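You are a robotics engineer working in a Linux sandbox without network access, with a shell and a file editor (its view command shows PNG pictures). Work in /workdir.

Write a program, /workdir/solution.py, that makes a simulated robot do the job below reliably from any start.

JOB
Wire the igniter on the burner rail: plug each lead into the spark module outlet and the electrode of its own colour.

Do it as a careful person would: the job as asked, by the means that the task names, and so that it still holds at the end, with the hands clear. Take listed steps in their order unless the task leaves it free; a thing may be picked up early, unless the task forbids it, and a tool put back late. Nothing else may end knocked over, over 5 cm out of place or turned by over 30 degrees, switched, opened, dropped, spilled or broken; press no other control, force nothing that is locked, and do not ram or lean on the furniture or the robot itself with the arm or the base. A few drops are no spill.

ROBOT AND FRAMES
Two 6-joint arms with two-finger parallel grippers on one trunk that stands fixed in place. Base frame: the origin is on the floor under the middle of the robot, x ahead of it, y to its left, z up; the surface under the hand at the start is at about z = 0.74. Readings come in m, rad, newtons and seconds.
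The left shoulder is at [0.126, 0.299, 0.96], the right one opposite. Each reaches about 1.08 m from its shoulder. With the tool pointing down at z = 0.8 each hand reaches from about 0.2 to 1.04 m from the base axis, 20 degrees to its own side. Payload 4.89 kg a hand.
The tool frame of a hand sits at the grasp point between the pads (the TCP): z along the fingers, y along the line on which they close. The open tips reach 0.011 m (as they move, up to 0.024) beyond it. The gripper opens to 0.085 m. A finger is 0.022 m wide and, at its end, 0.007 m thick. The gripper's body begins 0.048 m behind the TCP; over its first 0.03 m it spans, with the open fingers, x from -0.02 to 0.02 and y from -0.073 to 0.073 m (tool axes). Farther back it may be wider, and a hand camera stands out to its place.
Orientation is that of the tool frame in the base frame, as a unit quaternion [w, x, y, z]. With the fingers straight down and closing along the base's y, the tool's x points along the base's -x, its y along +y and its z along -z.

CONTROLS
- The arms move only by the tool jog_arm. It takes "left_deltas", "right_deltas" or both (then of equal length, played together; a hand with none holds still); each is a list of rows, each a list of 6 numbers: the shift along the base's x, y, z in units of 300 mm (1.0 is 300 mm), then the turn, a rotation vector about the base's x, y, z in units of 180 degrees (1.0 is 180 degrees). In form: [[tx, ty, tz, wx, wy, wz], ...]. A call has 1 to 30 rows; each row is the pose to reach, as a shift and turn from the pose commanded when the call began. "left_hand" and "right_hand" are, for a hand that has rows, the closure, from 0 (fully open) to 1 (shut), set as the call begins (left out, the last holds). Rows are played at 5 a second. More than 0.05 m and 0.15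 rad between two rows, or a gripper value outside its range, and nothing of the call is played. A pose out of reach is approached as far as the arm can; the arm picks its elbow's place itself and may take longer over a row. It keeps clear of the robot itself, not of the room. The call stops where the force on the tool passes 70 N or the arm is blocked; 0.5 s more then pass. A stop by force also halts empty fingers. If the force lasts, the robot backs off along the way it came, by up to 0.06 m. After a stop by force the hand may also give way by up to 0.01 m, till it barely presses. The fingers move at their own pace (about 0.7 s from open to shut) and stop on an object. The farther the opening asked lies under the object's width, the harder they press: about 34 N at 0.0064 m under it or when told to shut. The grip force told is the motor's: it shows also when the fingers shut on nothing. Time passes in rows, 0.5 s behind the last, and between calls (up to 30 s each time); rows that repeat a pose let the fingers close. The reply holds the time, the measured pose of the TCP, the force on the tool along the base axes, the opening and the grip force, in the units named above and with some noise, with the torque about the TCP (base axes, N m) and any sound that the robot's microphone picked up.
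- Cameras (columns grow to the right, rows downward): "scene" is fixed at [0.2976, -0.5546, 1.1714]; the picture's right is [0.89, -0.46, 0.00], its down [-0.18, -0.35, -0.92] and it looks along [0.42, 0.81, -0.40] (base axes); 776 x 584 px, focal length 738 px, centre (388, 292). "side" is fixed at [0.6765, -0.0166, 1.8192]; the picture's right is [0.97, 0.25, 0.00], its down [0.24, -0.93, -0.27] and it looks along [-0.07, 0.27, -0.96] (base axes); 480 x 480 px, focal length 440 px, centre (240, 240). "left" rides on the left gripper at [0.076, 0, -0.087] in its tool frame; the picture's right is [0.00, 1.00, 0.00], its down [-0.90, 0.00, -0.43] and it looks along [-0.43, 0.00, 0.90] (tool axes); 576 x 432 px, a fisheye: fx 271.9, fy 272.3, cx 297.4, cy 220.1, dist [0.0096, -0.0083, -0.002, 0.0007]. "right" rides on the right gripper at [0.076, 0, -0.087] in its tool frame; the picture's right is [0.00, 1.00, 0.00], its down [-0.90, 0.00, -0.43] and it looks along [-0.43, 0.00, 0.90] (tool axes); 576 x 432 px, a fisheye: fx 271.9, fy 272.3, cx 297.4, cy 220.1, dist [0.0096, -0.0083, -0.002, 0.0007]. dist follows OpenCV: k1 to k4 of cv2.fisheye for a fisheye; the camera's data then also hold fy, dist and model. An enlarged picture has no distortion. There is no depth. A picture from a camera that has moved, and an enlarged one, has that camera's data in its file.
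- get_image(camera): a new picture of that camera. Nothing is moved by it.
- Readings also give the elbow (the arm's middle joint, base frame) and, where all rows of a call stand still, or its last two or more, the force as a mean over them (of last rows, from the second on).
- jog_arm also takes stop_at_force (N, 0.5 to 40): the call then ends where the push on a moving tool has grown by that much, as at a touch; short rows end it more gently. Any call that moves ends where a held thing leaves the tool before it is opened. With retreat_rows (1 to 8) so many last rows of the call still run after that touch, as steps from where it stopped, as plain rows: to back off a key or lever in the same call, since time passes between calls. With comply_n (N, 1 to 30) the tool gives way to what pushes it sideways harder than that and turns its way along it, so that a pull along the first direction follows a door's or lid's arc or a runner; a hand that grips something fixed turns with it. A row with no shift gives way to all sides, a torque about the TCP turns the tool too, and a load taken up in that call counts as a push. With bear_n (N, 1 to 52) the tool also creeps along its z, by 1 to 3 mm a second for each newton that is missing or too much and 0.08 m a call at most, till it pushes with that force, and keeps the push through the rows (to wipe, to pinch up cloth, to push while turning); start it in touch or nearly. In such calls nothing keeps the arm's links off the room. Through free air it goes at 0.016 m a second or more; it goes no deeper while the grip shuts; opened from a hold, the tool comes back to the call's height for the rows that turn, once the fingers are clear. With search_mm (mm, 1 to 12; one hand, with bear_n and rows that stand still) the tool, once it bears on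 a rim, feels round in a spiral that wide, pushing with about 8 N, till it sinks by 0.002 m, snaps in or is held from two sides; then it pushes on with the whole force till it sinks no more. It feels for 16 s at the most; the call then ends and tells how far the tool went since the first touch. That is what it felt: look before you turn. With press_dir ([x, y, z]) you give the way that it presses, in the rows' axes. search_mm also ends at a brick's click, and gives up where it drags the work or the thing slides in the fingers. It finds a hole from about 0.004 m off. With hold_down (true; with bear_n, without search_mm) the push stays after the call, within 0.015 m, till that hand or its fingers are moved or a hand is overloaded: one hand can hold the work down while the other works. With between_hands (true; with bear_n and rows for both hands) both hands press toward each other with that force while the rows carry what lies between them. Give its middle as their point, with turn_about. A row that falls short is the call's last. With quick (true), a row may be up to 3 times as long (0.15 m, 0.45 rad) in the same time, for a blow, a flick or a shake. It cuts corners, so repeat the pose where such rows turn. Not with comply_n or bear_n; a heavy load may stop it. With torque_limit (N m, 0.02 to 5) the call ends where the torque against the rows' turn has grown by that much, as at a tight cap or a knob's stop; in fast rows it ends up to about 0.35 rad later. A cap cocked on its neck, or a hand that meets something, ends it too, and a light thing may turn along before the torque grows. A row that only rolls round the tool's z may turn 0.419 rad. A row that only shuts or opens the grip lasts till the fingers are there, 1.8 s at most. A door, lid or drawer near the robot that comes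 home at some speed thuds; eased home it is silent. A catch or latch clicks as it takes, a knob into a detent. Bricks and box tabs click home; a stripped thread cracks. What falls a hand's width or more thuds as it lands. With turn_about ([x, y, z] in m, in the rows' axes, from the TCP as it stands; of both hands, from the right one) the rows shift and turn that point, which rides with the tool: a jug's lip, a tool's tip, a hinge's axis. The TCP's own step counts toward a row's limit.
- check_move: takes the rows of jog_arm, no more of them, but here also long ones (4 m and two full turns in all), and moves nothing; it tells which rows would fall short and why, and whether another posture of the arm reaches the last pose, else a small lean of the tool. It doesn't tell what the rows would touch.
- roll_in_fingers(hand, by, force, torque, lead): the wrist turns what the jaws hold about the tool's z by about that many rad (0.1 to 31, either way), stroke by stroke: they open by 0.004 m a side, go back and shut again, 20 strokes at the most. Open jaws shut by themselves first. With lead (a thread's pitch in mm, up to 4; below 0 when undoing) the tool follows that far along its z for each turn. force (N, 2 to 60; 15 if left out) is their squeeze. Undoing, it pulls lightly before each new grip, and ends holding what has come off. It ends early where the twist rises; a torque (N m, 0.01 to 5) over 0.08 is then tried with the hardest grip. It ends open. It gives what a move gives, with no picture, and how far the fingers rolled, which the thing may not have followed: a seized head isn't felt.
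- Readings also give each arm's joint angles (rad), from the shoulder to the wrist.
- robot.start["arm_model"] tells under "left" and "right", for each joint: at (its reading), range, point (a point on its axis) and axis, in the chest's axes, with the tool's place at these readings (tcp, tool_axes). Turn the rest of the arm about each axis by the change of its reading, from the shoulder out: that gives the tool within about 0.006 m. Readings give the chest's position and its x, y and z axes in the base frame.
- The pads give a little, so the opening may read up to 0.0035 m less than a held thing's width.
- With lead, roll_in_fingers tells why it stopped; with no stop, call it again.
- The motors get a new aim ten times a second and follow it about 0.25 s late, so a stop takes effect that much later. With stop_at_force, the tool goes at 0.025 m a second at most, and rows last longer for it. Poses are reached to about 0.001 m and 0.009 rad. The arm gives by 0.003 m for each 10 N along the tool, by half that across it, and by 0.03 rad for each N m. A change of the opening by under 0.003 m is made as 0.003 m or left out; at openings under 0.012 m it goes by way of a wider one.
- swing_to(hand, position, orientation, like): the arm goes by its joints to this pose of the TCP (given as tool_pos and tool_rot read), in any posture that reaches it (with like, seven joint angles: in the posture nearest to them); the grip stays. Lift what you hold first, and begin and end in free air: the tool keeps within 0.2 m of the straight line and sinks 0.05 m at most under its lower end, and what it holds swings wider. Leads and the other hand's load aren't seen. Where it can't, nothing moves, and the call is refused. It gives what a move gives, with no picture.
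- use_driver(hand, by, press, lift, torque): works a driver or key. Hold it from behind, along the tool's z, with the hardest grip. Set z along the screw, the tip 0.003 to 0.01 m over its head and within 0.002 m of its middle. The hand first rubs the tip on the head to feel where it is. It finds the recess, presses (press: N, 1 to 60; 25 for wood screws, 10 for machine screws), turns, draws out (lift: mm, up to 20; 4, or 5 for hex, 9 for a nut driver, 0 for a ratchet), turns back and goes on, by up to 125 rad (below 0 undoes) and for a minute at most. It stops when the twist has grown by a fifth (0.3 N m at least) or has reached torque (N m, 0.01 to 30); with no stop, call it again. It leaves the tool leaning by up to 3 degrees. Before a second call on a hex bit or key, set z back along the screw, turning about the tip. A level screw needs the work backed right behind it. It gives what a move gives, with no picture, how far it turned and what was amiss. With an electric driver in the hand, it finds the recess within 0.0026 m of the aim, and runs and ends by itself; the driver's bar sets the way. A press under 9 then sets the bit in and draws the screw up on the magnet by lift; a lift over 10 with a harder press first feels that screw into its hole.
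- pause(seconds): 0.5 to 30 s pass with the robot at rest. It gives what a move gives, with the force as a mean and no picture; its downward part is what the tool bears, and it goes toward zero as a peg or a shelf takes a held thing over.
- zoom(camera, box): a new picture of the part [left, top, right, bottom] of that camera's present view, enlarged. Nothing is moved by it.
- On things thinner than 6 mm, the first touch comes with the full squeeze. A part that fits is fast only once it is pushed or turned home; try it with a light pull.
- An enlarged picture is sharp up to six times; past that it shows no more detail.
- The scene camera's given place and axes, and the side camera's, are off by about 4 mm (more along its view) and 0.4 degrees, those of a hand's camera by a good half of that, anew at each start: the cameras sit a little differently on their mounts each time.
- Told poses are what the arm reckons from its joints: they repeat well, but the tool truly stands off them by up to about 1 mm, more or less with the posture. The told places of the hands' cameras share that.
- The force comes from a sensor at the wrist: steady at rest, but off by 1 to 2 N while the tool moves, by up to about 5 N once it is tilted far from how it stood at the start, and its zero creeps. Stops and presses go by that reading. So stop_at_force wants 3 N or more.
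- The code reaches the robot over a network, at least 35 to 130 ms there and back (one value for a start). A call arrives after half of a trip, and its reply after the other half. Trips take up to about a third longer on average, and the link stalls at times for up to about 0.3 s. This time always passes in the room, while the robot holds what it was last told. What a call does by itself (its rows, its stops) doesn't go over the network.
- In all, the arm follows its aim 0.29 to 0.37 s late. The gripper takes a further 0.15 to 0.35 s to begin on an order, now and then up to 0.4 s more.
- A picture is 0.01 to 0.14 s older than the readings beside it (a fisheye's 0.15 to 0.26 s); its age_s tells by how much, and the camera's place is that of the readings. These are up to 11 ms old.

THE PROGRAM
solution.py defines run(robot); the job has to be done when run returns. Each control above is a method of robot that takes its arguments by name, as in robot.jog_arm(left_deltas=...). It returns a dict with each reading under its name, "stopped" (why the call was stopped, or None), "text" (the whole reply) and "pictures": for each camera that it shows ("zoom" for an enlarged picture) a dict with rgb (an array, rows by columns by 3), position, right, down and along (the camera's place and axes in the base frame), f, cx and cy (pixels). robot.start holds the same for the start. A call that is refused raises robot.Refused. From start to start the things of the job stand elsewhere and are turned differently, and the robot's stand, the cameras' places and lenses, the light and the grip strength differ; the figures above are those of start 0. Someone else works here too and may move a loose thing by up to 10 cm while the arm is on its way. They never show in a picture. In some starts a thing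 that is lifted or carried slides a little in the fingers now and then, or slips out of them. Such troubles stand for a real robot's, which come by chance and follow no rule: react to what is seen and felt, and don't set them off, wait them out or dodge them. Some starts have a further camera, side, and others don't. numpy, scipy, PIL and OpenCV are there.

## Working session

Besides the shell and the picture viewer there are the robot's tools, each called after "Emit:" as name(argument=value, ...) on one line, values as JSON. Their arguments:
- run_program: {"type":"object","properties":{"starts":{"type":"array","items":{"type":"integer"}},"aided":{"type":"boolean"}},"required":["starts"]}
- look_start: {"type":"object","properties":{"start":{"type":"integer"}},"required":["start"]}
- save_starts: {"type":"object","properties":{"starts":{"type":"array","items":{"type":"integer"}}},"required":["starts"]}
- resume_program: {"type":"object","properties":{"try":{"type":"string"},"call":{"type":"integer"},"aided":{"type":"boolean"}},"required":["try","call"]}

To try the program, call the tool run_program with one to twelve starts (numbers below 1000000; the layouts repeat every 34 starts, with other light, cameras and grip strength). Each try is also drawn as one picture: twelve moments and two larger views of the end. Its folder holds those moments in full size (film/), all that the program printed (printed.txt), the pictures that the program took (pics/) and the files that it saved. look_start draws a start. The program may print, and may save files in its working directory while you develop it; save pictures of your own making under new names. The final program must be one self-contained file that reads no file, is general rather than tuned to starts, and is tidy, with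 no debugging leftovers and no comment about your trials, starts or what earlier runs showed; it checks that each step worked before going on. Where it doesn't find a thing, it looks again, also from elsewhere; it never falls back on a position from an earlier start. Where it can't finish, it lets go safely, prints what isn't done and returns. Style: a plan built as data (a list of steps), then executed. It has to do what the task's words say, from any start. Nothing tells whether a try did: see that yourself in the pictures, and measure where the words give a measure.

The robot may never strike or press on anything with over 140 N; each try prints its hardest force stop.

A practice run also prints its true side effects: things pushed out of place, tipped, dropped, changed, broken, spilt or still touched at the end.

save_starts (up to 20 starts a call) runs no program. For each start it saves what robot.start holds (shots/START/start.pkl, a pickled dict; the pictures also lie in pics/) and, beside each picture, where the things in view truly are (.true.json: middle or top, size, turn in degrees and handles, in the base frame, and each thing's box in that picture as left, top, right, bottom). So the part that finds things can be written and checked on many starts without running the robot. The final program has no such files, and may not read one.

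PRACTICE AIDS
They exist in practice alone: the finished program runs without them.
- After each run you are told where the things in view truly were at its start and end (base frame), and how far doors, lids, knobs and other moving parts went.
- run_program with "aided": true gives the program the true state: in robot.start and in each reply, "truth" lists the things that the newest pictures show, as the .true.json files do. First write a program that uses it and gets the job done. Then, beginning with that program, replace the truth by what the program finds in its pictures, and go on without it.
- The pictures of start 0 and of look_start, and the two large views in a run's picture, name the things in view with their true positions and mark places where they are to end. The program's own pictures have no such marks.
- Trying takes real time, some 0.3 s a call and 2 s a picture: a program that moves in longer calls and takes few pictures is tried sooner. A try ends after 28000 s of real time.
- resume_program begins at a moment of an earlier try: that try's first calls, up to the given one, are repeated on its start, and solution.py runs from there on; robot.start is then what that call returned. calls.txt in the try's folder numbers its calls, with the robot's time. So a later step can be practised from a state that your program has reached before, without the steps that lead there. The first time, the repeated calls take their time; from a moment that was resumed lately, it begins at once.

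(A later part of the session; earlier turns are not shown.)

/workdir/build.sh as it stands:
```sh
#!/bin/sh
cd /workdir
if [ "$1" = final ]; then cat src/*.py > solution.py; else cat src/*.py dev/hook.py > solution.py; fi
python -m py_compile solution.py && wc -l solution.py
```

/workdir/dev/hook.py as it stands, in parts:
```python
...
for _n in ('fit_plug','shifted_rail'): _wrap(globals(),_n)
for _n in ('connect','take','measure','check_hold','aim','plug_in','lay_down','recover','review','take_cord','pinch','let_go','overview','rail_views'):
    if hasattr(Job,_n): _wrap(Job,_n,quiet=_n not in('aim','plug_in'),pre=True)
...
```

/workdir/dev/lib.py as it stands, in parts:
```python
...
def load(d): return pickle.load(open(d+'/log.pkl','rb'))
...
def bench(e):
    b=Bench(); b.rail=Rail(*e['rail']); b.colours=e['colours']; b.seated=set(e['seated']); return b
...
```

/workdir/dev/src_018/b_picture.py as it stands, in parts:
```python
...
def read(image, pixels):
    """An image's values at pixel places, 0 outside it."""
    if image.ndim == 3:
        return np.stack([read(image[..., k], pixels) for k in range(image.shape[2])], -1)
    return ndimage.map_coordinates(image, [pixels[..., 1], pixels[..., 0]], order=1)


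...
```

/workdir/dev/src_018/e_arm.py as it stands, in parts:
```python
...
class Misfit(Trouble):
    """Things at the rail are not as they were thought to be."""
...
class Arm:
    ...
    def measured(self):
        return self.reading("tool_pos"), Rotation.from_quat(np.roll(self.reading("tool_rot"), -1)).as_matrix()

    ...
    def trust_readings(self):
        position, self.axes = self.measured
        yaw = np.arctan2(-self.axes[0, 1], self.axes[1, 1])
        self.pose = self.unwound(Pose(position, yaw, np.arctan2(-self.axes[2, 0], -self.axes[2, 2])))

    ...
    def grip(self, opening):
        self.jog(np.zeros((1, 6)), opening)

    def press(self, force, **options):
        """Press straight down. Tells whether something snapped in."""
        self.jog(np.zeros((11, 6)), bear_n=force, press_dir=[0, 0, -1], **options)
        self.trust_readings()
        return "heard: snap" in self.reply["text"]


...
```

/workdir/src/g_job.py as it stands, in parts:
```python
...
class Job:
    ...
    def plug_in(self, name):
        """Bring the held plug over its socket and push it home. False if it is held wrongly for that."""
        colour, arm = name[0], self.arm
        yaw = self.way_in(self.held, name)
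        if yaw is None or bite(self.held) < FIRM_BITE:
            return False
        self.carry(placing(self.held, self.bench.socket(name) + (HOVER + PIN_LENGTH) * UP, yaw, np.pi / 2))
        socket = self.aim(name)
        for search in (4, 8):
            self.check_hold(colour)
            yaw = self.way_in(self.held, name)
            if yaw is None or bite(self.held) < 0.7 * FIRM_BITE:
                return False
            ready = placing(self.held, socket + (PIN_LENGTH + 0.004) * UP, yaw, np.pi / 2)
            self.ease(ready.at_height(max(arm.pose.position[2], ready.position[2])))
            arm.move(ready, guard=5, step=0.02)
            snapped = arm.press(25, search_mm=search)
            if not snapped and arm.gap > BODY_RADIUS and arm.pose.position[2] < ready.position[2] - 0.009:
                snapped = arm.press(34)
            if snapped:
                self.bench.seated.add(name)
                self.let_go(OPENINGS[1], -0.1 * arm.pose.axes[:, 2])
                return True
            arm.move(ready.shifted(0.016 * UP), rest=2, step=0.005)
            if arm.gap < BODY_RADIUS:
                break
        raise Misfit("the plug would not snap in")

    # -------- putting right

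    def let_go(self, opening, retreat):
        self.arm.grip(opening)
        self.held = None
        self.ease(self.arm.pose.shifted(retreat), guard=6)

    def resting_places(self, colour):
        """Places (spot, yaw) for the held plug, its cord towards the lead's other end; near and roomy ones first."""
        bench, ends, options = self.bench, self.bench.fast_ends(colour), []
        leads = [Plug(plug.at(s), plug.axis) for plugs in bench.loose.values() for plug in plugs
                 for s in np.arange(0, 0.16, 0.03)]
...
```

```bash
cd /workdir && cat > solution.py <<'E'
import numpy as np
def show(robot,tag,r):
    print(tag,[l for l in r.get('text','').split('\n') if l.startswith(('left_tool_pos','left_ft','left_mean','left_torque','left_finger','heard','stopped','the left'))])
    r=robot.get_image(camera='scene')
    t=r['truth']; t=t['things'] if isinstance(t,dict) else t
    for x in t:
        if x['name']=='blue plug' and x['centre'][1]<0.22: print('    ',x['centre'],x['tilt'],x['foot_top_z'])
def up(robot,d,**k): return robot.jog_arm(left_deltas=[[d[0]/.3,d[1]/.3,d[2]/.3,0,0,0]]*4,**k)
def run(robot):
    show(robot,'start',robot.start)
    show(robot,'pause',robot.pause(seconds=1))
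    for k in range(5):
        show(robot,'up1',up(robot,(0,0,0.001)))
    show(robot,'open',up(robot,(0,0,0),left_hand=0.74))
    show(robot,'shut',up(robot,(0,0,0),left_hand=1.0))
    show(robot,'press25',robot.jog_arm(left_deltas=[[0]*6]*11,bear_n=25,press_dir=[0,0,-1]))
    show(robot,'press34',robot.jog_arm(left_deltas=[[0]*6]*11,bear_n=34,press_dir=[0,0,-1]))
    for k in range(8):
        show(robot,'up1',up(robot,(0,0,0.001)))
E
python - <<'E'
import pickle,glob,collections
C=collections.Counter()
for f in sorted(glob.glob('/workdir/runs/01[1-8]*/log.pkl')):
    L=pickle.load(open(f,'rb'))
    T=[t for t in L[-1]['truth'] if t['name'].endswith('plug')]
    for t in T:
        C[(t['centre'][2],t['tilt'])]+=1
        if t['centre'][2]!=0.803 or t['tilt']>0: print(f.split('/')[-2],t['name'],t['centre'],t['tilt'])
print(C)
E
```

```text
011_start36 yellow plug [0.717, 0.592, 0.753] 77
011_start36 yellow plug [0.621, 0.328, 0.803] 1
011_start36 blue plug [0.621, 0.361, 0.803] 1
011_start36 green plug [0.693, 0.339, 0.803] 1
011_start39 yellow plug [0.632, 0.327, 0.803] 1
011_start39 blue plug [0.633, 0.361, 0.803] 1
011_start39 red plug [0.708, 0.49, 0.803] 1
011_start41 yellow plug [0.662, 0.281, 0.803] 1
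011_start41 blue plug [0.657, 0.315, 0.803] 1
011_start41 green plug [0.645, 0.381, 0.803] 1
011_start41 green plug [0.731, 0.306, 0.803] 1
011_start45 yellow plug [0.613, 0.351, 0.803] 1
011_start45 blue plug [0.616, 0.385, 0.803] 1
011_start45 green plug [0.686, 0.358, 0.803] 1
011_start48 yellow plug [0.602, 0.348, 0.803] 1
011_start52 yellow plug [0.625, 0.333, 0.803] 1
011_start52 blue plug [0.625, 0.367, 0.803] 1
011_start52 green plug [0.626, 0.435, 0.803] 1
011_start57 yellow plug [0.627, 0.757, 0.75] 90
011_start57 yellow plug [0.639, 0.711, 0.75] 90
011_start57 blue plug [0.655, 0.645, 0.75] 90
011_start57 blue plug [0.667, 0.598, 0.75] 90
011_start57 red plug [0.663, 0.047, 0.75] 90
011_start57 red plug [0.675, 0.001, 0.75] 90
011_start57 green plug [0.693, -0.064, 0.75] 90
011_start57 green plug [0.706, -0.111, 0.75] 90
011_start65 yellow plug [0.62, 0.233, 0.803] 1
011_start65 blue plug [0.618, 0.267, 0.803] 1
011_start65 green plug [0.692, 0.251, 0.803] 1
015_start102 green plug [0.739, 0.252, 0.803] 1
015_start120 yellow plug [0.625, 0.333, 0.803] 1
015_start120 blue plug [0.625, 0.367, 0.803] 1
015_start122 yellow plug [0.686, 0.322, 0.803] 1
015_start122 green plug [0.758, 0.336, 0.803] 1
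015_start129 yellow plug [0.64, 0.356, 0.803] 1
015_start129 blue plug [0.641, 0.39, 0.803] 1
015_start136 green plug [0.739, 0.252, 0.803] 1
015_start140 yellow plug [0.626, 0.355, 0.803] 1
015_start140 blue plug [0.627, 0.389, 0.803] 1
015_start140 red plug [0.704, 0.517, 0.803] 1
015_start140 green plug [0.699, 0.365, 0.803] 1
015_start36 yellow plug [0.621, 0.327, 0.803] 1
015_start36 blue plug [0.692, 0.264, 0.803] 1
015_start36 blue plug [0.621, 0.361, 0.803] 1
015_start36 green plug [0.693, 0.339, 0.803] 1
015_start57 yellow plug [0.669, 0.283, 0.803] 1
016_start13 yellow plug [0.63, 0.28, 0.803] 1
016_start13 blue plug [0.63, 0.314, 0.803] 1
016_start13 green plug [0.723, 0.272, 0.768] 97
016_start13 green plug [0.874, 0.355, 0.747] 90
016_start21 blue plug [0.645, 0.364, 0.803] 1
016_start21 green plug [0.719, 0.355, 0.803] 1
016_start25 yellow plug [0.646, 0.33, 0.803] 1
016_start25 blue plug [0.645, 0.364, 0.803] 1
016_start25 green plug [0.717, 0.346, 0.803] 1
016_start3 yellow plug [0.648, 0.344, 0.803] 1
016_start3 green plug [0.72, 0.358, 0.803] 1
016_start30 yellow plug [0.654, 0.281, 0.804] 0
016_start30 yellow plug [0.717, 0.377, 0.803] 1
016_start30 red plug [0.647, 0.349, 0.803] 1
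016_start30 green plug [0.644, 0.382, 0.803] 1
016_start8 yellow plug [0.608, 0.327, 0.803] 1
016_start8 blue plug [0.605, 0.361, 0.803] 1
017_start171 yellow plug [0.599, 0.346, 0.803] 1
017_start171 blue plug [0.604, 0.38, 0.803] 1
017_start171 green plug [0.673, 0.351, 0.803] 1
017_start176 yellow plug [0.685, 0.237, 0.803] 1
017_start176 blue plug [0.681, 0.271, 0.803] 1
017_start176 green plug [0.755, 0.257, 0.803] 1
017_start179 yellow plug [0.643, 0.288, 0.803] 1
017_start179 blue plug [0.639, 0.322, 0.803] 1
017_start179 green plug [0.631, 0.39, 0.803] 1
017_start180 blue plug [0.686, 0.364, 0.803] 1
017_start180 green plug [0.758, 0.346, 0.803] 1
017_start182 yellow plug [0.601, 0.344, 0.803] 1
017_start182 blue plug [0.666, 0.274, 0.803] 1
017_start182 green plug [0.674, 0.349, 0.803] 1
017_start185 yellow plug [0.61, 0.34, 0.803] 1
017_start186 yellow plug [0.626, 0.234, 0.803] 1
017_start186 blue plug [0.627, 0.268, 0.803] 1
017_start186 green plug [0.698, 0.245, 0.803] 1
017_start187 blue plug [0.75, 0.186, 0.803] 1
017_start189 yellow plug [0.61, 0.325, 0.803] 1
017_start189 green plug [0.68, 0.345, 0.803] 1
017_start192 yellow plug [0.692, 0.283, 0.803] 1
017_start192 blue plug [0.692, 0.317, 0.803] 1
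017_start194 yellow plug [0.657, 0.252, 0.803] 1
017_start194 blue plug [0.661, 0.286, 0.803] 1
017_start194 red plug [0.749, 0.409, 0.876] 2
017_start194 red plug [0.76, 0.219, 0.769] 71
017_start196 blue plug [0.627, 0.369, 0.803] 1
017_start196 green plug [0.698, 0.344, 0.803] 1
018_start194 yellow plug [0.657, 0.252, 0.803] 1
018_start194 blue plug [0.661, 0.286, 0.803] 1
018_start198 yellow plug [0.631, 0.295, 0.803] 1
018_start198 blue plug [0.628, 0.329, 0.803] 1
018_start198 red plug [0.691, 0.465, 0.803] 1
018_start198 green plug [0.702, 0.314, 0.803] 1
018_start199 yellow plug [0.67, 0.253, 0.804] 1
018_start202 yellow plug [0.647, 0.352, 0.803] 2
018_start202 green plug [0.72, 0.362, 0.803] 1
018_start203 yellow plug [0.629, 0.33, 0.803] 1
018_start203 blue plug [0.628, 0.365, 0.803] 1
018_start203 green plug [0.701, 0.345, 0.803] 1
Counter({(0.803, 0): 208, (0.803, 1): 88, (0.75, 90): 8, (0.753, 77): 1, (0.768, 97): 1, (0.747, 90): 1, (0.804, 0): 1, (0.876, 2): 1, (0.769, 71): 1, (0.804, 1): 1, (0.803, 2): 1})
```

Emit:
resume_program(try="019_start312", call=67, aided=true)

```text
start 312: the program ran to its end; ended at 165 s after 37 calls; force stops 0; side effects: ig blue lead a is still touched; ig blue lead is still touched; picture: runs/024_start312/film.png
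truly, at the start (base frame, m): yellow igniter lead middle [0.84, 0.666, 0.746]; yellow plug middle [0.734, 0.688, 0.75], turned -89.0 degrees; yellow plug middle [0.734, 0.64, 0.75], turned -89.0 degrees; blue igniter lead middle [0.842, 0.55, 0.746]; blue plug middle [0.735, 0.572, 0.75], turned -89.0 degrees; blue plug middle [0.736, 0.524, 0.75], turned -89.0 degrees; red igniter lead middle [0.815, 0.028, 0.746]; red plug middle [0.708, 0.051, 0.75], turned -90.0 degrees; red plug middle [0.708, 0.004, 0.75], turned -90.0 degrees; green igniter lead middle [0.814, -0.089, 0.746]; green plug middle [0.708, -0.064, 0.75], turned -90.0 degrees; green plug middle [0.708, -0.113, 0.75], turned -90.0 degrees; second lead tray middle [0.782, -0.031, 0.747], turned -90.0 degrees
truly, at the end (base frame, m): yellow igniter lead middle [0.841, 0.666, 0.746]; yellow plug middle [0.734, 0.688, 0.75], turned -89.0 degrees; yellow plug middle [0.734, 0.64, 0.75], turned -89.0 degrees; blue igniter lead middle [0.764, 0.201, 0.825]; blue plug middle [0.764, 0.182, 0.803], turned -96.0 degrees; blue plug middle [0.682, 0.271, 0.803], turned -82.0 degrees; red igniter lead middle [0.815, 0.028, 0.746]; red plug middle [0.708, 0.051, 0.75], turned -90.0 degrees; red plug middle [0.708, 0.004, 0.75], turned -90.0 degrees; green igniter lead middle [0.814, -0.089, 0.746]; green plug middle [0.708, -0.064, 0.75], turned -90.0 degrees; green plug middle [0.708, -0.113, 0.75], turned -90.0 degrees; burner rail middle [0.744, 0.295, 0.766], turned -84.0 degrees; second lead tray middle [0.782, -0.031, 0.747], turned -90.0 degrees; first lead tray middle [0.809, 0.607, 0.747], turned -89.0 degrees
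0.8212]', 'left_ft_force: [-0.1, -0.7, 1.4]', 'left_mean force: [0.03, -0.63, 1.25]', 'left_torque: [-0.05, 0.16, 0.02]', 'left_finger_gap: 0.0127']
     [0.763, 0.182, 0.805] 2 [0.78, 0.831]
press25 ['left_tool_pos: [0.7449, 0.1803, 0.8187]', 'left_ft_force: [-2.4, 1.3, 25.2]', 'left_mean force: [-2.19, 0.92, 21.31]', 'left_torque: [0.01, -0.12, 0.0]', 'left_finger_gap: 0.0127']
     [0.763, 0.182, 0.803] 1 [0.778, 0.828]
press34 ['left_tool_pos: [0.745, 0.1804, 0.8182]', 'left_ft_force: [-0.3, 1.8, 34.4]', 'left_mean force: [-1.97, 1.45, 32.85]', 'left_torque: [0.08, -0.35, 0.04]', 'left_finger_gap: 0.0127']
     [0.763, 0.182, 0.803] 1 [0.778, 0.828]
up1 ['left_tool_pos: [0.745, 0.1804, 0.8182]', 'left_ft_force: [-0.1, 1.6, 32.8]', 'left_mean force: [-0.05, 1.59, 32.85]', 'left_torque: [0.09, -0.33, 0.05]', 'left_finger_gap: 0.0127']
     [0.763, 0.182, 0.803] 1 [0.778, 0.828]
up1 ['left_tool_pos: [0.7451, 0.1804, 0.8182]', 'left_ft_force: [0.1, 1.6, 30.8]', 'left_mean force: [0.08, 1.53, 30.84]', 'left_torque: [0.07, -0.3, 0.03]', 'left_finger_gap: 0.0127']
     [0.763, 0.182, 0.803] 1 [0.778, 0.828]
up1 ['left_tool_pos: [0.7452, 0.1804, 0.8183]', 'left_ft_force: [0.1, 1.5, 28.8]', 'left_mean force: [0.22, 1.47, 28.89]', 'left_torque: [0.07, -0.27, 0.05]', 'left_finger_gap: 0.0127']
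     [0.763, 0.182, 0.803] 1 [0.778, 0.828]
up1 ['left_tool_pos: [0.7452, 0.1804, 0.8183]', 'left_ft_force: [0.4, 1.4, 26.9]', 'left_mean force: [0.34, 1.38, 26.95]', 'left_torque: [0.06, -0.26, 0.04]', 'left_finger_gap: 0.0127']
     [0.763, 0.182, 0.803] 0 [0.778, 0.828]
up1 ['left_tool_pos: [0.7453, 0.1804, 0.8183]', 'left_ft_force: [0.4, 1.3, 25.0]', 'left_mean force: [0.47, 1.29, 25.08]', 'left_torque: [0.07, -0.26, 0.03]', 'left_finger_gap: 0.0127']
     [0.763, 0.182, 0.803] 0 [0.778, 0.828]
up1 ['left_tool_pos: [0.7454, 0.1804, 0.8184]', 'left_ft_force: [0.7, 1.1, 23.3]', 'left_mean force: [0.68, 1.2, 23.23]', 'left_torque: [0.06, -0.22, 0.05]', 'left_finger_gap: 0.0127']
     [0.764, 0.182, 0.803] 0 [0.778, 0.828]
up1 ['left_tool_pos: [0.7454, 0.1804, 0.8184]', 'left_ft_force: [0.9, 1.1, 21.4]', 'left_mean force: [0.85, 1.06, 21.35]', 'left_torque: [0.05, -0.2, 0.03]', 'left_finger_gap: 0.0127']
     [0.764, 0.182, 0.803] 0 [0.778, 0.828]
up1 ['left_tool_pos: [0.7454, 0.1803, 0.8184]', 'left_ft_force: [0.9, 0.9, 19.5]', 'left_mean force: [1.02, 0.98, 19.42]', 'left_torque: [0.06, -0.19, 0.04]', 'left_finger_gap: 0.0127']
     [0.764, 0.182, 0.803] 0 [0.778, 0.828]
```

```bash
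cd /workdir && head -16 runs/024_start312/printed.txt | cut -c1-210; grep -h -E "bear_n" runs/01[578]*/dbg.txt | python -c "
import sys,re,collections
C=collections.Counter(); F=[]
for l in sys.stdin:
    b=re.search(r\"'bear_n': (\d+)\",l).group(1); s='snap' in l
    why=l.split('STOP row')[-1].split(':',1)[-1].strip()[:70] if 'STOP' in l else ''
    C[(b,s,why)]+=1
    f=eval(re.search(r'F (\[.*?\])',l).group(1)); F.append((b,s,f))
for k,v in C.items(): print(v,k)
import numpy as np
a=np.array([f for b,s,f in F if b=='25' and s]); print(np.percentile(a,[0,5,50,95,100],axis=0))
print([f for b,s,f in F if b=='25' and not s]); print([f for b,s,f in F if b=='34'])
"; grep -h -E "bear_n" runs/016_start30/dbg.txt runs/018_start199/dbg.txt | cut -c1-260
```

```text
start ['left_tool_pos: [0.7445, 0.1802, 0.8205]', 'left_ft_force: [-5.7, 0.3, 32.4]', 'left_mean force: [-5.42, 0.07, 28.59]', 'left_torque: [0.11, -0.26, 0.04]', 'left_finger_gap: 0.0127', 'heard: snap']
     [0.762, 0.182, 0.805] 4 [0.779, 0.83]
pause ['left_tool_pos: [0.7445, 0.1802, 0.8205]', 'left_ft_force: [-5.6, 0.0, 32.3]', 'left_mean force: [-5.6, 0.09, 32.47]', 'left_torque: [0.13, -0.24, 0.07]', 'left_finger_gap: 0.0127']
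     [0.762, 0.182, 0.804] 4 [0.779, 0.83]
up1 ['left_tool_pos: [0.7446, 0.1802, 0.8205]', 'left_ft_force: [-5.4, 0.0, 31.1]', 'left_mean force: [-5.43, 0.06, 31.36]', 'left_torque: [0.13, -0.22, 0.06]', 'left_finger_gap: 0.0127']
     [0.762, 0.182, 0.804] 4 [0.779, 0.83]
up1 ['left_tool_pos: [0.7447, 0.1802, 0.8205]', 'left_ft_force: [-5.4, 0.0, 29.4]', 'left_mean force: [-5.25, 0.04, 29.4]', 'left_torque: [0.1, -0.2, 0.05]', 'left_finger_gap: 0.0127']
     [0.762, 0.182, 0.804] 4 [0.779, 0.83]
up1 ['left_tool_pos: [0.7447, 0.1802, 0.8205]', 'left_ft_force: [-5.0, -0.1, 27.4]', 'left_mean force: [-5.12, -0.02, 27.41]', 'left_torque: [0.09, -0.14, 0.05]', 'left_finger_gap: 0.0127']
     [0.763, 0.182, 0.804] 3 [0.779, 0.83]
up1 ['left_tool_pos: [0.7448, 0.1802, 0.8205]', 'left_ft_force: [-4.9, -0.1, 25.2]', 'left_mean force: [-5.05, -0.1, 25.38]', 'left_torque: [0.08, -0.12, 0.04]', 'left_finger_gap: 0.0127']
     [0.763, 0.182, 0.804] 3 [0.779, 0.83]
up1 ['left_tool_pos: [0.7449, 0.1802, 0.8206]', 'left_ft_force: [-5.0, -0.2, 23.2]', 'left_mean force: [-5.01, -0.13, 23.23]', 'left_torque: [0.09, -0.09, 0.05]', 'left_finger_gap: 0.0127']
     [0.763, 0.182, 0.804] 3 [0.779, 0.83]
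open ['left_tool_pos: [0.745, 0.1801, 0.8212]', 'left_ft_force: [0.1, -0.5, 1.3]', 'left_mean force: [0.08, -0.5, 1.34]', 'left_torque: [-0.02, 0.15, 0.04]', 'left_finger_gap: 0.0227']
     [0.763, 0.182, 0.805] 2 [0.78, 0.831]
194 ('25', True, 'it sank and bears again, or is held from two sides')
7 ('25', False, 'it sank and bears again, or is held from two sides')
5 ('34', True, '')
[[-4.6   -5.7   -1.6  ]
 [-2.5   -2.605 -0.2  ]
 [-0.1    0.1    1.9  ]
 [ 2.235  2.605  5.37 ]
 [ 3.6    4.7    9.4  ]]
[[-0.8, 3.5, 0.4], [-1.7, 0.0, 1.3], [0.2, 3.0, 1.2], [0.8, 0.9, 4.2], [-1.4, 1.5, 4.7], [-0.5, 0.2, 3.7], [-0.9, -1.4, 2.3]]
[[-0.3, 0.1, 33.1], [-2.6, 5.1, 34.7], [-0.5, 1.2, 33.5], [-1.4, 0.1, 34.7], [-0.6, -1.2, 34.0]]
 155.3     jog#72 [0.6314, 0.3124, 0.8199] F [3.9, 1.5, 2.4] gap 0.0128 39.9 {'bear_n': 25} sank: [-0.0009, 0.0003, -0.0109] | heard: snap | STOP row 11 (left hand): it sank and bears again, or is held from two sides
 238.8     jog#117 [0.7138, 0.223, 0.819] F [4.3, 0.9, 3.3] gap 0.0128 39.9 {'bear_n': 25} sank: [-0.0012, -0.0005, -0.0107] | heard: snap | STOP row 11 (left hand): it sank and bears again, or is held from two sides
 350.2     jog#169 [0.6345, 0.2782, 0.8195] F [4.3, 1.5, 2.7] gap 0.0128 39.7 {'bear_n': 25} sank: [-0.0024, 0.0, -0.0115] | heard: snap | STOP row 11 (left hand): it sank and bears again, or is held from two sides
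 613.5     jog#293 [0.6273, 0.346, 0.8185] F [4.7, 1.0, 1.8] gap 0.0128 40.2 {'bear_n': 25} sank: [-0.0012, -0.0003, -0.0139] | heard: snap | STOP row 11 (left hand): it sank and bears again, or is held from two sides
 669.7     jog#319 [0.6914, 0.45, 0.82] F [2.9, 0.4, 3.7] gap 0.0128 40.0 {'bear_n': 25} sank: [-0.0009, 0.0001, -0.0109] | heard: snap | STOP row 11 (left hand): it sank and bears again, or is held from two sides
 727.9     jog#345 [0.6233, 0.3798, 0.8156] F [4.5, 0.5, 1.2] gap 0.0128 40.1 {'bear_n': 25} sank: [-0.0008, -0.0005, -0.0113] | heard: snap | STOP row 11 (left hand): it sank and bears again, or is held from two sides
 778.9     jog#371 [0.7069, 0.2987, 0.8212] F [3.0, 1.4, 1.5] gap 0.0128 39.4 {'bear_n': 25} sank: [-0.0013, -0.0002, -0.0101] | heard: snap | STOP row 11 (left hand): it sank and bears again, or is held from two sides
1196.7     jog#562 [0.6992, 0.3753, 0.8264] F [2.9, 0.5, 1.9] gap 0.0128 40.3 {'bear_n': 25} sank: [-0.001, -0.0001, -0.007] | hardest press of base, trunk or arm so far: 32 N | stops so far: 1 | STOP row 11 (left hand): it sank and bears again, or is held fro
1199.7     jog#563 [0.699, 0.3753, 0.8243] F [1.4, 0.8, 33.5] gap 0.0128 39.8 {'bear_n': 34} hardest press of base, trunk or arm so far: 32 N | stops so far: 1
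1209.1     jog#568 [0.6985, 0.3751, 0.8232] F [4.4, -0.1, 1.4] gap 0.0128 39.1 {'bear_n': 25} sank: [-0.001, -0.0001, -0.0105] | heard: snap | hardest press of base, trunk or arm so far: 32 N | stops so far: 1 | STOP row 11 (left hand): it sank and bears again
  81.5     jog#42 [0.6523, 0.2889, 0.8174] F [-0.3, -0.7, 2.2] gap 0.0127 26.8 {'bear_n': 25} sank: [-0.0005, 0.0, -0.0108] | heard: snap | STOP row 11 (left hand): it sank and bears again, or is held from two sides
 190.4     jog#95 [0.7175, 0.1857, 0.8174] F [1.1, 0.8, 2.5] gap 0.0127 26.6 {'bear_n': 25} sank: [-0.0009, -0.0002, -0.01] | heard: snap | STOP row 11 (left hand): it sank and bears again, or is held from two sides
 247.4     jog#121 [0.6496, 0.2552, 0.8176] F [-0.2, 0.5, 2.9] gap 0.0127 26.8 {'bear_n': 25} sank: [-0.001, 0.0002, -0.0106] | heard: snap | STOP row 11 (left hand): it sank and bears again, or is held from two sides
 436.4     jog#209 [0.7313, 0.3373, 0.8182] F [-0.1, -0.5, 1.8] gap 0.0127 26.6 {'bear_n': 25} sank: [-0.0013, 0.0004, -0.0112] | heard: snap | STOP row 11 (left hand): it sank and bears again, or is held from two sides
 536.9     jog#258 [0.6572, 0.3227, 0.8198] F [-0.8, 0.0, 1.4] gap 0.0127 26.9 {'bear_n': 25} sank: [-0.0012, 0.0004, -0.0126] | heard: snap | STOP row 11 (left hand): it sank and bears again, or is held from two sides
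 592.5     jog#284 [0.738, 0.4128, 0.8209] F [-3.5, -1.0, 4.2] gap 0.0127 26.9 {'bear_n': 25} sank: [-0.001, 0.0006, -0.0108] | heard: snap | STOP row 11 (left hand): it sank and bears again, or is held from two sides
 653.1     jog#312 [0.6575, 0.3566, 0.8146] F [0.1, 0.5, 1.9] gap 0.0127 26.3 {'bear_n': 25} sank: [-0.0015, 0.0001, -0.0137] | heard: snap | STOP row 11 (left hand): it sank and bears again, or is held from two sides
 774.4     jog#364 [0.7283, 0.2487, 0.8209] F [0.2, 3.0, 1.2] gap 0.0127 27.0 {'bear_n': 25} sank: [-0.0008, -0.0007, -0.0099] | STOP row 11 (left hand): it sank and bears again, or is held from two sides
 777.3     jog#365 [0.7275, 0.2484, 0.817] F [-2.6, 5.1, 34.7] gap 0.0127 26.7 {'bear_n': 34} heard: snap
```

```bash
cd /workdir && python - <<'E'
def sub(f,a,b):
    s=open(f).read(); assert s.count(a)==1,(f,a,s.count(a)); open(f,'w').write(s.replace(a,b))
sub('src/g_job.py','''            if snapped:
                self.bench.seated.add(name)
''','''            if snapped:
                self.push_home()
                self.bench.seated.add(name)
''')
sub('src/g_job.py','''        raise Misfit("the plug would not snap in")
''','''        raise Misfit("the plug would not snap in")

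    def push_home(self):
        """A cocked plug snaps in short of its seat: take a new grip, and press until it sinks no more."""
        arm = self.arm
        for _ in range(3):
            arm.grip(OPENINGS[1])
            arm.grip(0.0)
            before = arm.measured[0][2]
            arm.press(25)
            if before - arm.measured[0][2] < 0.0015:
                return
''')
sub('src/g_job.py','''        self.arm.grip(opening)
        self.held = None
''','''        self.arm.grip(opening)
        self.arm.trust_readings()
        self.held = None
''')
sub('src/g_job.py','''"""Bring the held plug over its socket and push it home. False if it is held wrongly for that."""''','''"""Bring the held plug over its socket and push it in. False if it is held wrongly for that."""''')
sub('dev/hook.py',"'pinch','let_go',","'pinch','let_go','push_home',")
E
./build.sh
```

```text
1406 solution.py
```

Emit:
run_program(starts=[312,199,30,202], aided=true)

```text
start 312: the program ran to its end; ended at 529 s after 259 calls; force stops 0; side effects: none; picture: runs/025_start312/film.png
truly, at the start (base frame, m): yellow igniter lead middle [0.84, 0.666, 0.746]; yellow plug middle [0.734, 0.688, 0.75], turned -89.0 degrees; yellow plug middle [0.734, 0.64, 0.75], turned -89.0 degrees; blue igniter lead middle [0.842, 0.55, 0.746]; blue plug middle [0.735, 0.572, 0.75], turned -89.0 degrees; blue plug middle [0.736, 0.524, 0.75], turned -89.0 degrees; red igniter lead middle [0.815, 0.028, 0.746]; red plug middle [0.708, 0.051, 0.75], turned -90.0 degrees; red plug middle [0.708, 0.004, 0.75], turned -90.0 degrees; green igniter lead middle [0.814, -0.089, 0.746]; green plug middle [0.708, -0.064, 0.75], turned -90.0 degrees; green plug middle [0.708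, -0.113, 0.75], turned -90.0 degrees; second lead tray middle [0.782, -0.031, 0.747], turned -90.0 degrees
truly, at the end (base frame, m): yellow igniter lead middle [0.771, 0.264, 0.818]; yellow plug middle [0.747, 0.333, 0.803], turned -76.0 degrees; yellow plug middle [0.685, 0.237, 0.803], turned -93.0 degrees; blue igniter lead middle [0.743, 0.19, 0.806]; blue plug middle [0.764, 0.182, 0.803], turned -105.0 degrees; blue plug middle [0.681, 0.271, 0.803], turned -75.0 degrees; red igniter lead middle [0.757, 0.338, 0.838]; red plug middle [0.678, 0.305, 0.803], turned -81.0 degrees; red plug middle [0.739, 0.409, 0.803], turned -52.0 degrees; green igniter lead middle [0.764, 0.329, 0.864]; green plug middle [0.674, 0.338, 0.803], turned -87.0 degrees; green plug middle [0.755, 0.257, 0.803], turned -71.0 degrees; burner rail middle [0.744, 0.295, 0.766], turned -84.0 degrees
All four leads are plugged in at both ends.

start 199: the program ran to its end; ended at 582 s after 286 calls; force stops 0; side effects: none; picture: runs/025_start199/film.png
truly, at the start (base frame, m): yellow igniter lead middle [0.833, 0.684, 0.746]; yellow plug middle [0.724, 0.687, 0.75], turned -79.0 degrees; yellow plug middle [0.733, 0.64, 0.75], turned -79.0 degrees; blue igniter lead middle [0.855, 0.57, 0.746]; blue plug middle [0.746, 0.573, 0.75], turned -79.0 degrees; blue plug middle [0.755, 0.526, 0.75], turned -79.0 degrees; red igniter lead middle [0.719, -0.006, 0.746]; red plug middle [0.614, 0.022, 0.75], turned -92.0 degrees; red plug middle [0.612, -0.026, 0.75], turned -92.0 degrees; green igniter lead middle [0.714, -0.122, 0.746]; green plug middle [0.609, -0.094, 0.75], turned -92.0 degrees; green plug middle [0.607, -0.142, 0.75], turned -92.0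 degrees; second lead tray middle [0.684, -0.063, 0.747], turned -92.0 degrees; first lead tray middle [0.812, 0.621, 0.747], turned -79.0 degrees
truly, at the end (base frame, m): yellow igniter lead middle [0.76, 0.26, 0.819]; yellow plug middle [0.75, 0.335, 0.803], turned -142.0 degrees; yellow plug middle [0.67, 0.253, 0.803], turned -96.0 degrees; blue igniter lead middle [0.741, 0.209, 0.824]; blue plug middle [0.736, 0.184, 0.803], turned -108.0 degrees; blue plug middle [0.673, 0.287, 0.803], turned -94.0 degrees; red igniter lead middle [0.759, 0.336, 0.837]; red plug middle [0.676, 0.321, 0.803], turned -101.0 degrees; red plug middle [0.757, 0.411, 0.803], turned -59.0 degrees; green igniter lead middle [0.766, 0.323, 0.865]; green plug middle [0.679, 0.355, 0.803], turned -96.0 degrees; green plug middle [0.743, 0.26, 0.803], turned -100.0 degrees; burner rail middle [0.74, 0.298, 0.766], turned -95.0 degrees
yellow electrode: the fingers met something above the plug
yellow electrode: the fingers met something above the plug
All four leads are plugged in at both ends.

start 30: the program ran to its end; ended at 592 s after 278 calls; force stops 0; side effects: none; picture: runs/025_start30/film.png
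truly, at the start (base frame, m): yellow igniter lead middle [0.795, 0.734, 0.746]; yellow plug middle [0.701, 0.789, 0.75], turned -108.0 degrees; yellow plug middle [0.687, 0.744, 0.75], turned -108.0 degrees; blue igniter lead middle [0.759, 0.624, 0.746]; blue plug middle [0.666, 0.679, 0.75], turned -108.0 degrees; blue plug middle [0.651, 0.633, 0.75], turned -108.0 degrees; red igniter lead middle [0.783, 0.046, 0.746]; red plug middle [0.684, 0.092, 0.75], turned -102.0 degrees; red plug middle [0.674, 0.045, 0.75], turned -102.0 degrees; green igniter lead middle [0.757, -0.067, 0.746]; green plug middle [0.659, -0.021, 0.75], turned -102.0 degrees; green plug middle [0.648, -0.068, 0.75], turned -102.0 degrees; burner rail middle [0.714, 0.338, 0.766], turned -84.0 degrees; second lead tray middle [0.738, -0.004, 0.747], turned -102.0 degrees
truly, at the end (base frame, m): yellow igniter lead middle [0.74, 0.304, 0.827]; yellow plug middle [0.717, 0.377, 0.803], turned -88.0 degrees; yellow plug middle [0.654, 0.281, 0.803], turned -92.0 degrees; blue igniter lead middle [0.733, 0.267, 0.809]; blue plug middle [0.733, 0.226, 0.803], turned -95.0 degrees; blue plug middle [0.651, 0.315, 0.803], turned -91.0 degrees; red igniter lead middle [0.719, 0.41, 0.814]; red plug middle [0.648, 0.349, 0.803], turned -80.0 degrees; red plug middle [0.709, 0.452, 0.803], turned -50.0 degrees; green igniter lead middle [0.734, 0.372, 0.863]; green plug middle [0.644, 0.382, 0.803], turned -82.0 degrees; green plug middle [0.725, 0.301, 0.803], turned -78.0 degrees; burner rail middle [0.714, 0.338, 0.766], turned -84.0 degrees
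All four leads are plugged in at both ends.

start 202: the program ran to its end; ended at 583 s after 278 calls; force stops 0; side effects: none; picture: runs/025_start202/film.png
truly, at the start (base frame, m): yellow igniter lead middle [0.753, 0.776, 0.746]; yellow plug middle [0.655, 0.825, 0.75], turned -104.0 degrees; yellow plug middle [0.644, 0.779, 0.75], turned -104.0 degrees; blue igniter lead middle [0.724, 0.664, 0.746]; blue plug middle [0.627, 0.713, 0.75], turned -104.0 degrees; blue plug middle [0.616, 0.666, 0.75], turned -104.0 degrees; red igniter lead middle [0.808, 0.128, 0.746]; red plug middle [0.706, 0.167, 0.75], turned -99.0 degrees; red plug middle [0.699, 0.12, 0.75], turned -99.0 degrees; green igniter lead middle [0.79, 0.013, 0.746]; green plug middle [0.688, 0.053, 0.75], turned -99.0 degrees; green plug middle [0.681, 0.005, 0.75], turned -99.0 degrees; second lead tray middle [0.767, 0.075, 0.747], turned -99.0 degrees; burner rail middle [0.714, 0.4, 0.766], turned -92.0 degrees; first lead tray middle [0.707, 0.728, 0.747], turned -104.0 degrees
truly, at the end (base frame, m): yellow igniter lead middle [0.74, 0.363, 0.83]; yellow plug middle [0.722, 0.438, 0.803], turned -132.0 degrees; yellow plug middle [0.647, 0.352, 0.803], turned -92.0 degrees; blue igniter lead middle [0.717, 0.362, 0.807]; blue plug middle [0.717, 0.286, 0.803], turned -82.0 degrees; blue plug middle [0.648, 0.386, 0.803], turned -92.0 degrees; red igniter lead middle [0.733, 0.439, 0.839]; red plug middle [0.65, 0.42, 0.803], turned -91.0 degrees; red plug middle [0.725, 0.514, 0.803], turned -104.0 degrees; green igniter lead middle [0.743, 0.432, 0.85]; green plug middle [0.651, 0.454, 0.803], turned -92.0 degrees; green plug middle [0.72, 0.362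, 0.803], turned -127.0 degrees; burner rail middle [0.714, 0.4, 0.766], turned -92.0 degrees
All four leads are plugged in at both ends.
```

```bash
cd /workdir && for r in 312 199 30 202; do echo == $r; grep -A5 "> push_home" runs/025_start$r/dbg.txt | grep -E "jog|push_home" | sed -E 's/\{.bear_n.: 25\}/P/' | cut -c1-110 | awk '/push_home/{printf "\n"; next}{printf "%s | ", $0}' | sed -E 's/ +/ /g; s/[0-9.]+ jog#[0-9]+ \[[0-9.-]+, [0-9.-]+, //g' | cut -c1-330; done; grep -n "met something" runs/025_start199/dbg.txt
```

```text
== 312

 0.8158] F [-1.1, -0.8, 1.8] gap 0.0216 0.0 {} | 0.8158] F [-1.1, -0.8, 1.8] gap 0.0127 39.3 {} | 0.8152] F [-0.5, 0.0, 1.8] gap 0.0216 0.1 {} | 0.8514] F [0.1, -0.8, 2.0] gap 0.0216 0.0 {'stop_at_force': 6} | 
 0.8182] F [-0.9, -0.2, 1.8] gap 0.0224 0.1 {} | 0.8185] F [-0.2, -1.3, 2.8] gap 0.0127 39.2 {} | 0.8179] F [0.0, -1.1, 1.6] gap 0.0216 0.0 {} | 0.8664] F [0.4, 0.2, 1.9] gap 0.0216 0.1 {'stop_at_force': 6} | 
 0.8177] F [-0.2, 0.0, 1.7] gap 0.0216 0.1 {} | 0.8178] F [-0.2, -0.3, 1.7] gap 0.0127 38.5 {} | 0.8171] F [-0.6, -1.0, 1.5] gap 0.0216 0.1 {} | 0.8535] F [-0.8, -0.2, 1.7] gap 0.0216 0.2 {'stop_at_force': 6} | 
 0.8179] F [0.1, -0.5, 1.8] gap 0.0216 0.0 {} | 0.8181] F [0.2, -0.8, 2.1] gap 0.0127 38.7 {} | 0.8175] F [0.0, 0.5, 1.7] gap 0.0216 0.1 {} | 0.8685] F [0.3, -0.2, 0.8] gap 0.0216 0.2 {'stop_at_force': 6} | 
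 0.8144] F [-0.6, -0.2, 2.4] gap 0.0224 0.0 {} | 0.8145] F [-0.6, 0.1, 2.4] gap 0.0127 38.5 {} | 0.8136] F [-1.1, -1.5, 2.8] gap 0.0224 0.0 {} | 0.8361] F [-0.8, -1.1, 1.8] gap 0.0224 0.0 {'stop_at_force': 6} | 
 0.8208] F [-0.3, -0.4, 1.4] gap 0.0224 0.0 {} | 0.8199] F [-0.8, -0.4, 1.9] gap 0.0127 39.0 {} | 0.8194] F [-0.5, -0.7, 1.6] gap 0.0224 0.0 {} | 0.8744] F [0.2, -0.2, 1.4] gap 0.0224 0.1 {'stop_at_force': 6} | 
 0.8135] F [-0.9, -1.4, 2.1] gap 0.0224 0.1 {} | 0.8136] F [-0.6, -1.2, 2.7] gap 0.0127 39.4 {} | 0.8119] F [-0.9, -1.4, 2.3] gap 0.0224 0.2 {} | 0.8276] F [-0.4, 0.2, 1.3] gap 0.0224 0.0 {'stop_at_force': 6} left hand o | 
 0.8205] F [0.1, -0.7, 2.2] gap 0.0216 0.0 {} | 0.8208] F [0.3, 0.1, 2.4] gap 0.0127 38.6 {} | 0.8207] F [0.4, -0.8, 2.6] gap 0.0216 0.1 {} | 0.8806] F [-0.2, -0.6, 0.9] gap 0.0216 0.0 {'stop_at_force': 6} | 
== 199

 0.8181] F [-0.5, 0.1, 0.5] gap 0.0216 0.1 {} | 0.8181] F [-0.4, 0.2, 0.6] gap 0.0127 27.1 {} | 0.8177] F [-0.6, 0.3, 0.3] gap 0.0216 0.0 {} | 0.8549] F [0.0, -0.2, 0.9] gap 0.0216 0.0 {'stop_at_force': 6} | 
 0.8168] F [0.6, -0.3, 0.3] gap 0.0216 0.2 {} | 0.8169] F [0.4, 0.0, 0.7] gap 0.0127 26.5 {} | 0.8161] F [0.2, -0.1, -0.1] gap 0.0216 0.1 {} | 0.8652] F [0.3, 0.5, -0.3] gap 0.0216 0.0 {'stop_at_force': 6} | 
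 0.8178] F [0.4, 0.7, 1.0] gap 0.0216 0.0 {} | 0.8179] F [0.3, 0.6, 1.2] gap 0.0127 27.3 {} | 0.8173] F [0.3, 0.7, 0.8] gap 0.0216 0.1 {} | 0.8561] F [0.8, 0.5, 0.0] gap 0.0216 0.0 {'stop_at_force': 6} | 
 0.8187] F [-0.1, 0.2, 0.8] gap 0.0216 0.0 {} | 0.8187] F [0.1, -1.1, 0.5] gap 0.0127 26.6 {} | 0.8182] F [0.5, 0.4, 0.3] gap 0.0216 0.0 {} | 0.8708] F [0.5, -0.2, -0.3] gap 0.022 0.1 {'stop_at_force': 6} | 
 0.8189] F [-0.3, 0.1, 0.5] gap 0.0216 0.1 {} | 0.8189] F [-0.3, -0.3, 0.3] gap 0.0127 27.0 {} | 0.8178] F [-0.4, 0.4, 0.5] gap 0.0216 0.2 {} | 0.8724] F [0.0, 0.3, 0.1] gap 0.0216 0.2 {'stop_at_force': 6} | 
 0.8223] F [-0.3, -0.7, 0.4] gap 0.0224 0.1 {} | 0.8217] F [-0.6, -1.0, 0.5] gap 0.0127 26.5 {} | 0.8209] F [-0.1, -0.6, 0.5] gap 0.0224 0.0 {} | 0.8797] F [0.7, -0.9, -0.1] gap 0.0224 0.1 {'stop_at_force': 6} | 
 0.8137] F [-1.1, -0.3, 0.5] gap 0.0216 0.0 {} | 0.8137] F [-1.3, -0.2, 0.5] gap 0.0127 26.8 {} | 0.812] F [-0.6, -0.4, 1.1] gap 0.0216 0.0 {} | 0.8342] F [-0.7, -0.6, -0.4] gap 0.0216 0.1 {'stop_at_force': 6} | 
 0.8213] F [1.4, -1.1, 3.4] gap 0.0216 0.1 {} | 0.8217] F [1.0, -1.0, 2.6] gap 0.0127 26.8 {} | 0.8216] F [1.0, -1.0, 2.2] gap 0.0216 0.0 {} | 0.8783] F [0.2, -0.9, 0.5] gap 0.0216 0.1 {'stop_at_force': 6} | 
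== 30

 0.8194] F [3.8, 1.1, 1.3] gap 0.0215 0.0 {} | 0.8195] F [3.5, 1.1, 1.4] gap 0.0128 40.0 {} | 0.8186] F [3.6, 1.3, 1.6] gap 0.0215 0.1 {} | 0.8679] F [3.7, 1.6, 0.9] gap 0.0215 0.1 {'stop_at_force': 6} | 
 0.8191] F [3.6, 1.3, 1.3] gap 0.0215 0.0 {} | 0.8192] F [3.6, 1.3, 1.4] gap 0.0128 40.2 {} | 0.8178] F [3.8, 1.2, 1.3] gap 0.0215 0.0 {} | 0.8711] F [3.7, 1.1, 1.1] gap 0.0215 0.2 {'stop_at_force': 6} | 
 0.8205] F [3.4, 0.9, 0.8] gap 0.0215 0.0 {} | 0.8206] F [3.3, 0.9, 1.1] gap 0.0128 39.6 {} | 0.8201] F [3.6, 1.0, 1.0] gap 0.0215 0.0 {} | 0.8745] F [3.6, 1.3, 0.6] gap 0.0215 0.0 {'stop_at_force': 6} | 
 0.8208] F [3.2, 1.0, 0.6] gap 0.0215 0.1 {} | 0.8208] F [2.9, 0.7, 0.7] gap 0.0128 39.8 {} | 0.82] F [3.3, 0.9, 0.9] gap 0.0215 0.0 {} | 0.8758] F [3.1, 0.5, 0.5] gap 0.0215 0.1 {'stop_at_force': 6} | 
 0.8181] F [4.0, 1.3, 0.7] gap 0.0223 0.0 {} | 0.8182] F [4.4, 1.2, 0.9] gap 0.0128 40.2 {} | 0.8175] F [4.4, 0.7, 1.0] gap 0.0223 0.0 {} | 0.853] F [4.2, 1.0, 0.5] gap 0.0223 0.1 {'stop_at_force': 6} | 
 0.8198] F [3.6, 0.7, 0.5] gap 0.0223 0.1 {} | 0.8199] F [3.5, 0.9, 0.7] gap 0.0128 39.3 {} | 0.8193] F [3.5, 0.7, 0.5] gap 0.0223 0.1 {} | 0.8717] F [3.8, 0.9, 0.1] gap 0.0223 0.0 {'stop_at_force': 6} | 
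 0.8154] F [4.3, 0.9, 0.5] gap 0.0223 0.0 {} | 0.8154] F [4.2, 0.6, 0.4] gap 0.0128 39.7 {} | 0.8148] F [4.5, 0.6, 0.6] gap 0.0223 0.0 {} | 0.8455] F [4.3, 0.8, 0.3] gap 0.0223 0.2 {'stop_at_force': 6} | 
 0.8218] F [3.5, 0.4, 1.4] gap 0.0215 0.1 {} | 0.8212] F [3.7, 0.3, 1.6] gap 0.0128 39.9 {} | 0.821] F [3.5, 0.1, 1.2] gap 0.0215 0.1 {} | 0.8806] F [2.9, 0.7, -0.2] gap 0.0215 0.0 {'stop_at_force': 6} | 
== 202

 0.8178] F [0.3, 0.5, 2.8] gap 0.0226 0.0 {} | 0.8178] F [0.2, 0.5, 2.8] gap 0.0129 43.5 {} | 0.8172] F [0.1, 0.7, 2.5] gap 0.0226 0.0 {} | 0.8706] F [0.7, 0.6, 2.1] gap 0.0226 0.1 {'stop_at_force': 6} | 
 0.8173] F [0.5, 0.9, 2.0] gap 0.0215 0.0 {} | 0.8174] F [0.5, 1.3, 2.0] gap 0.0129 43.6 {} | 0.8168] F [0.4, 1.0, 2.3] gap 0.0215 0.1 {} | 0.871] F [0.5, 1.0, 1.7] gap 0.0215 0.0 {'stop_at_force': 6} | 
 0.8182] F [0.1, 1.0, 2.0] gap 0.0226 0.0 {} | 0.8182] F [0.3, 0.9, 1.8] gap 0.0129 43.6 {} | 0.8177] F [0.2, 1.0, 1.6] gap 0.0226 0.0 {} | 0.8715] F [0.5, 0.5, 1.7] gap 0.0226 0.0 {'stop_at_force': 6} | 
 0.821] F [0.1, 0.7, 2.0] gap 0.0226 0.1 {} | 0.821] F [0.5, 0.4, 1.8] gap 0.0129 43.7 {} | 0.8205] F [0.3, 0.6, 2.0] gap 0.0226 0.0 {} | 0.8805] F [0.3, 0.6, 1.4] gap 0.0226 0.0 {'stop_at_force': 6} | 
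 0.8164] F [0.1, 0.9, 2.2] gap 0.0226 0.1 {} | 0.8165] F [0.6, 0.8, 2.4] gap 0.0129 43.8 {} | 0.8151] F [0.0, 1.0, 2.5] gap 0.0226 0.0 {} | 0.8636] F [0.2, 0.7, 1.4] gap 0.0226 0.0 {'stop_at_force': 6} | 
 0.8172] F [0.0, 0.4, 2.2] gap 0.0215 0.0 {} | 0.8172] F [0.0, 0.5, 2.1] gap 0.0129 43.9 {} | 0.8168] F [0.0, 0.6, 1.8] gap 0.0215 0.1 {} | 0.8716] F [-0.2, 0.4, 1.3] gap 0.0215 0.0 {'stop_at_force': 6} | 
 0.8145] F [-0.1, 0.7, 2.6] gap 0.0226 0.0 {} | 0.8145] F [0.0, 0.4, 2.6] gap 0.0129 44.5 {} | 0.8129] F [-0.2, 0.6, 2.5] gap 0.0226 0.1 {} | 0.8467] F [0.1, 0.5, 2.0] gap 0.0226 0.1 {'stop_at_force': 6} | 
 0.8201] F [0.7, 0.6, 4.7] gap 0.0226 0.1 {} | 0.8202] F [0.9, 0.9, 4.9] gap 0.0129 43.5 {} | 0.8204] F [0.6, 0.4, 3.9] gap 0.0226 0.1 {} | 0.8777] F [0.0, 0.2, 1.3] gap 0.0226 0.1 {'stop_at_force': 6} | 
166: 239.2   ! pinch TROUBLE the fingers met something above the plug
167: 239.2   ! take TROUBLE the fingers met something above the plug
186: 261.6   ! pinch TROUBLE the fingers met something above the plug
187: 261.6   ! take TROUBLE the fingers met something above the plug
```

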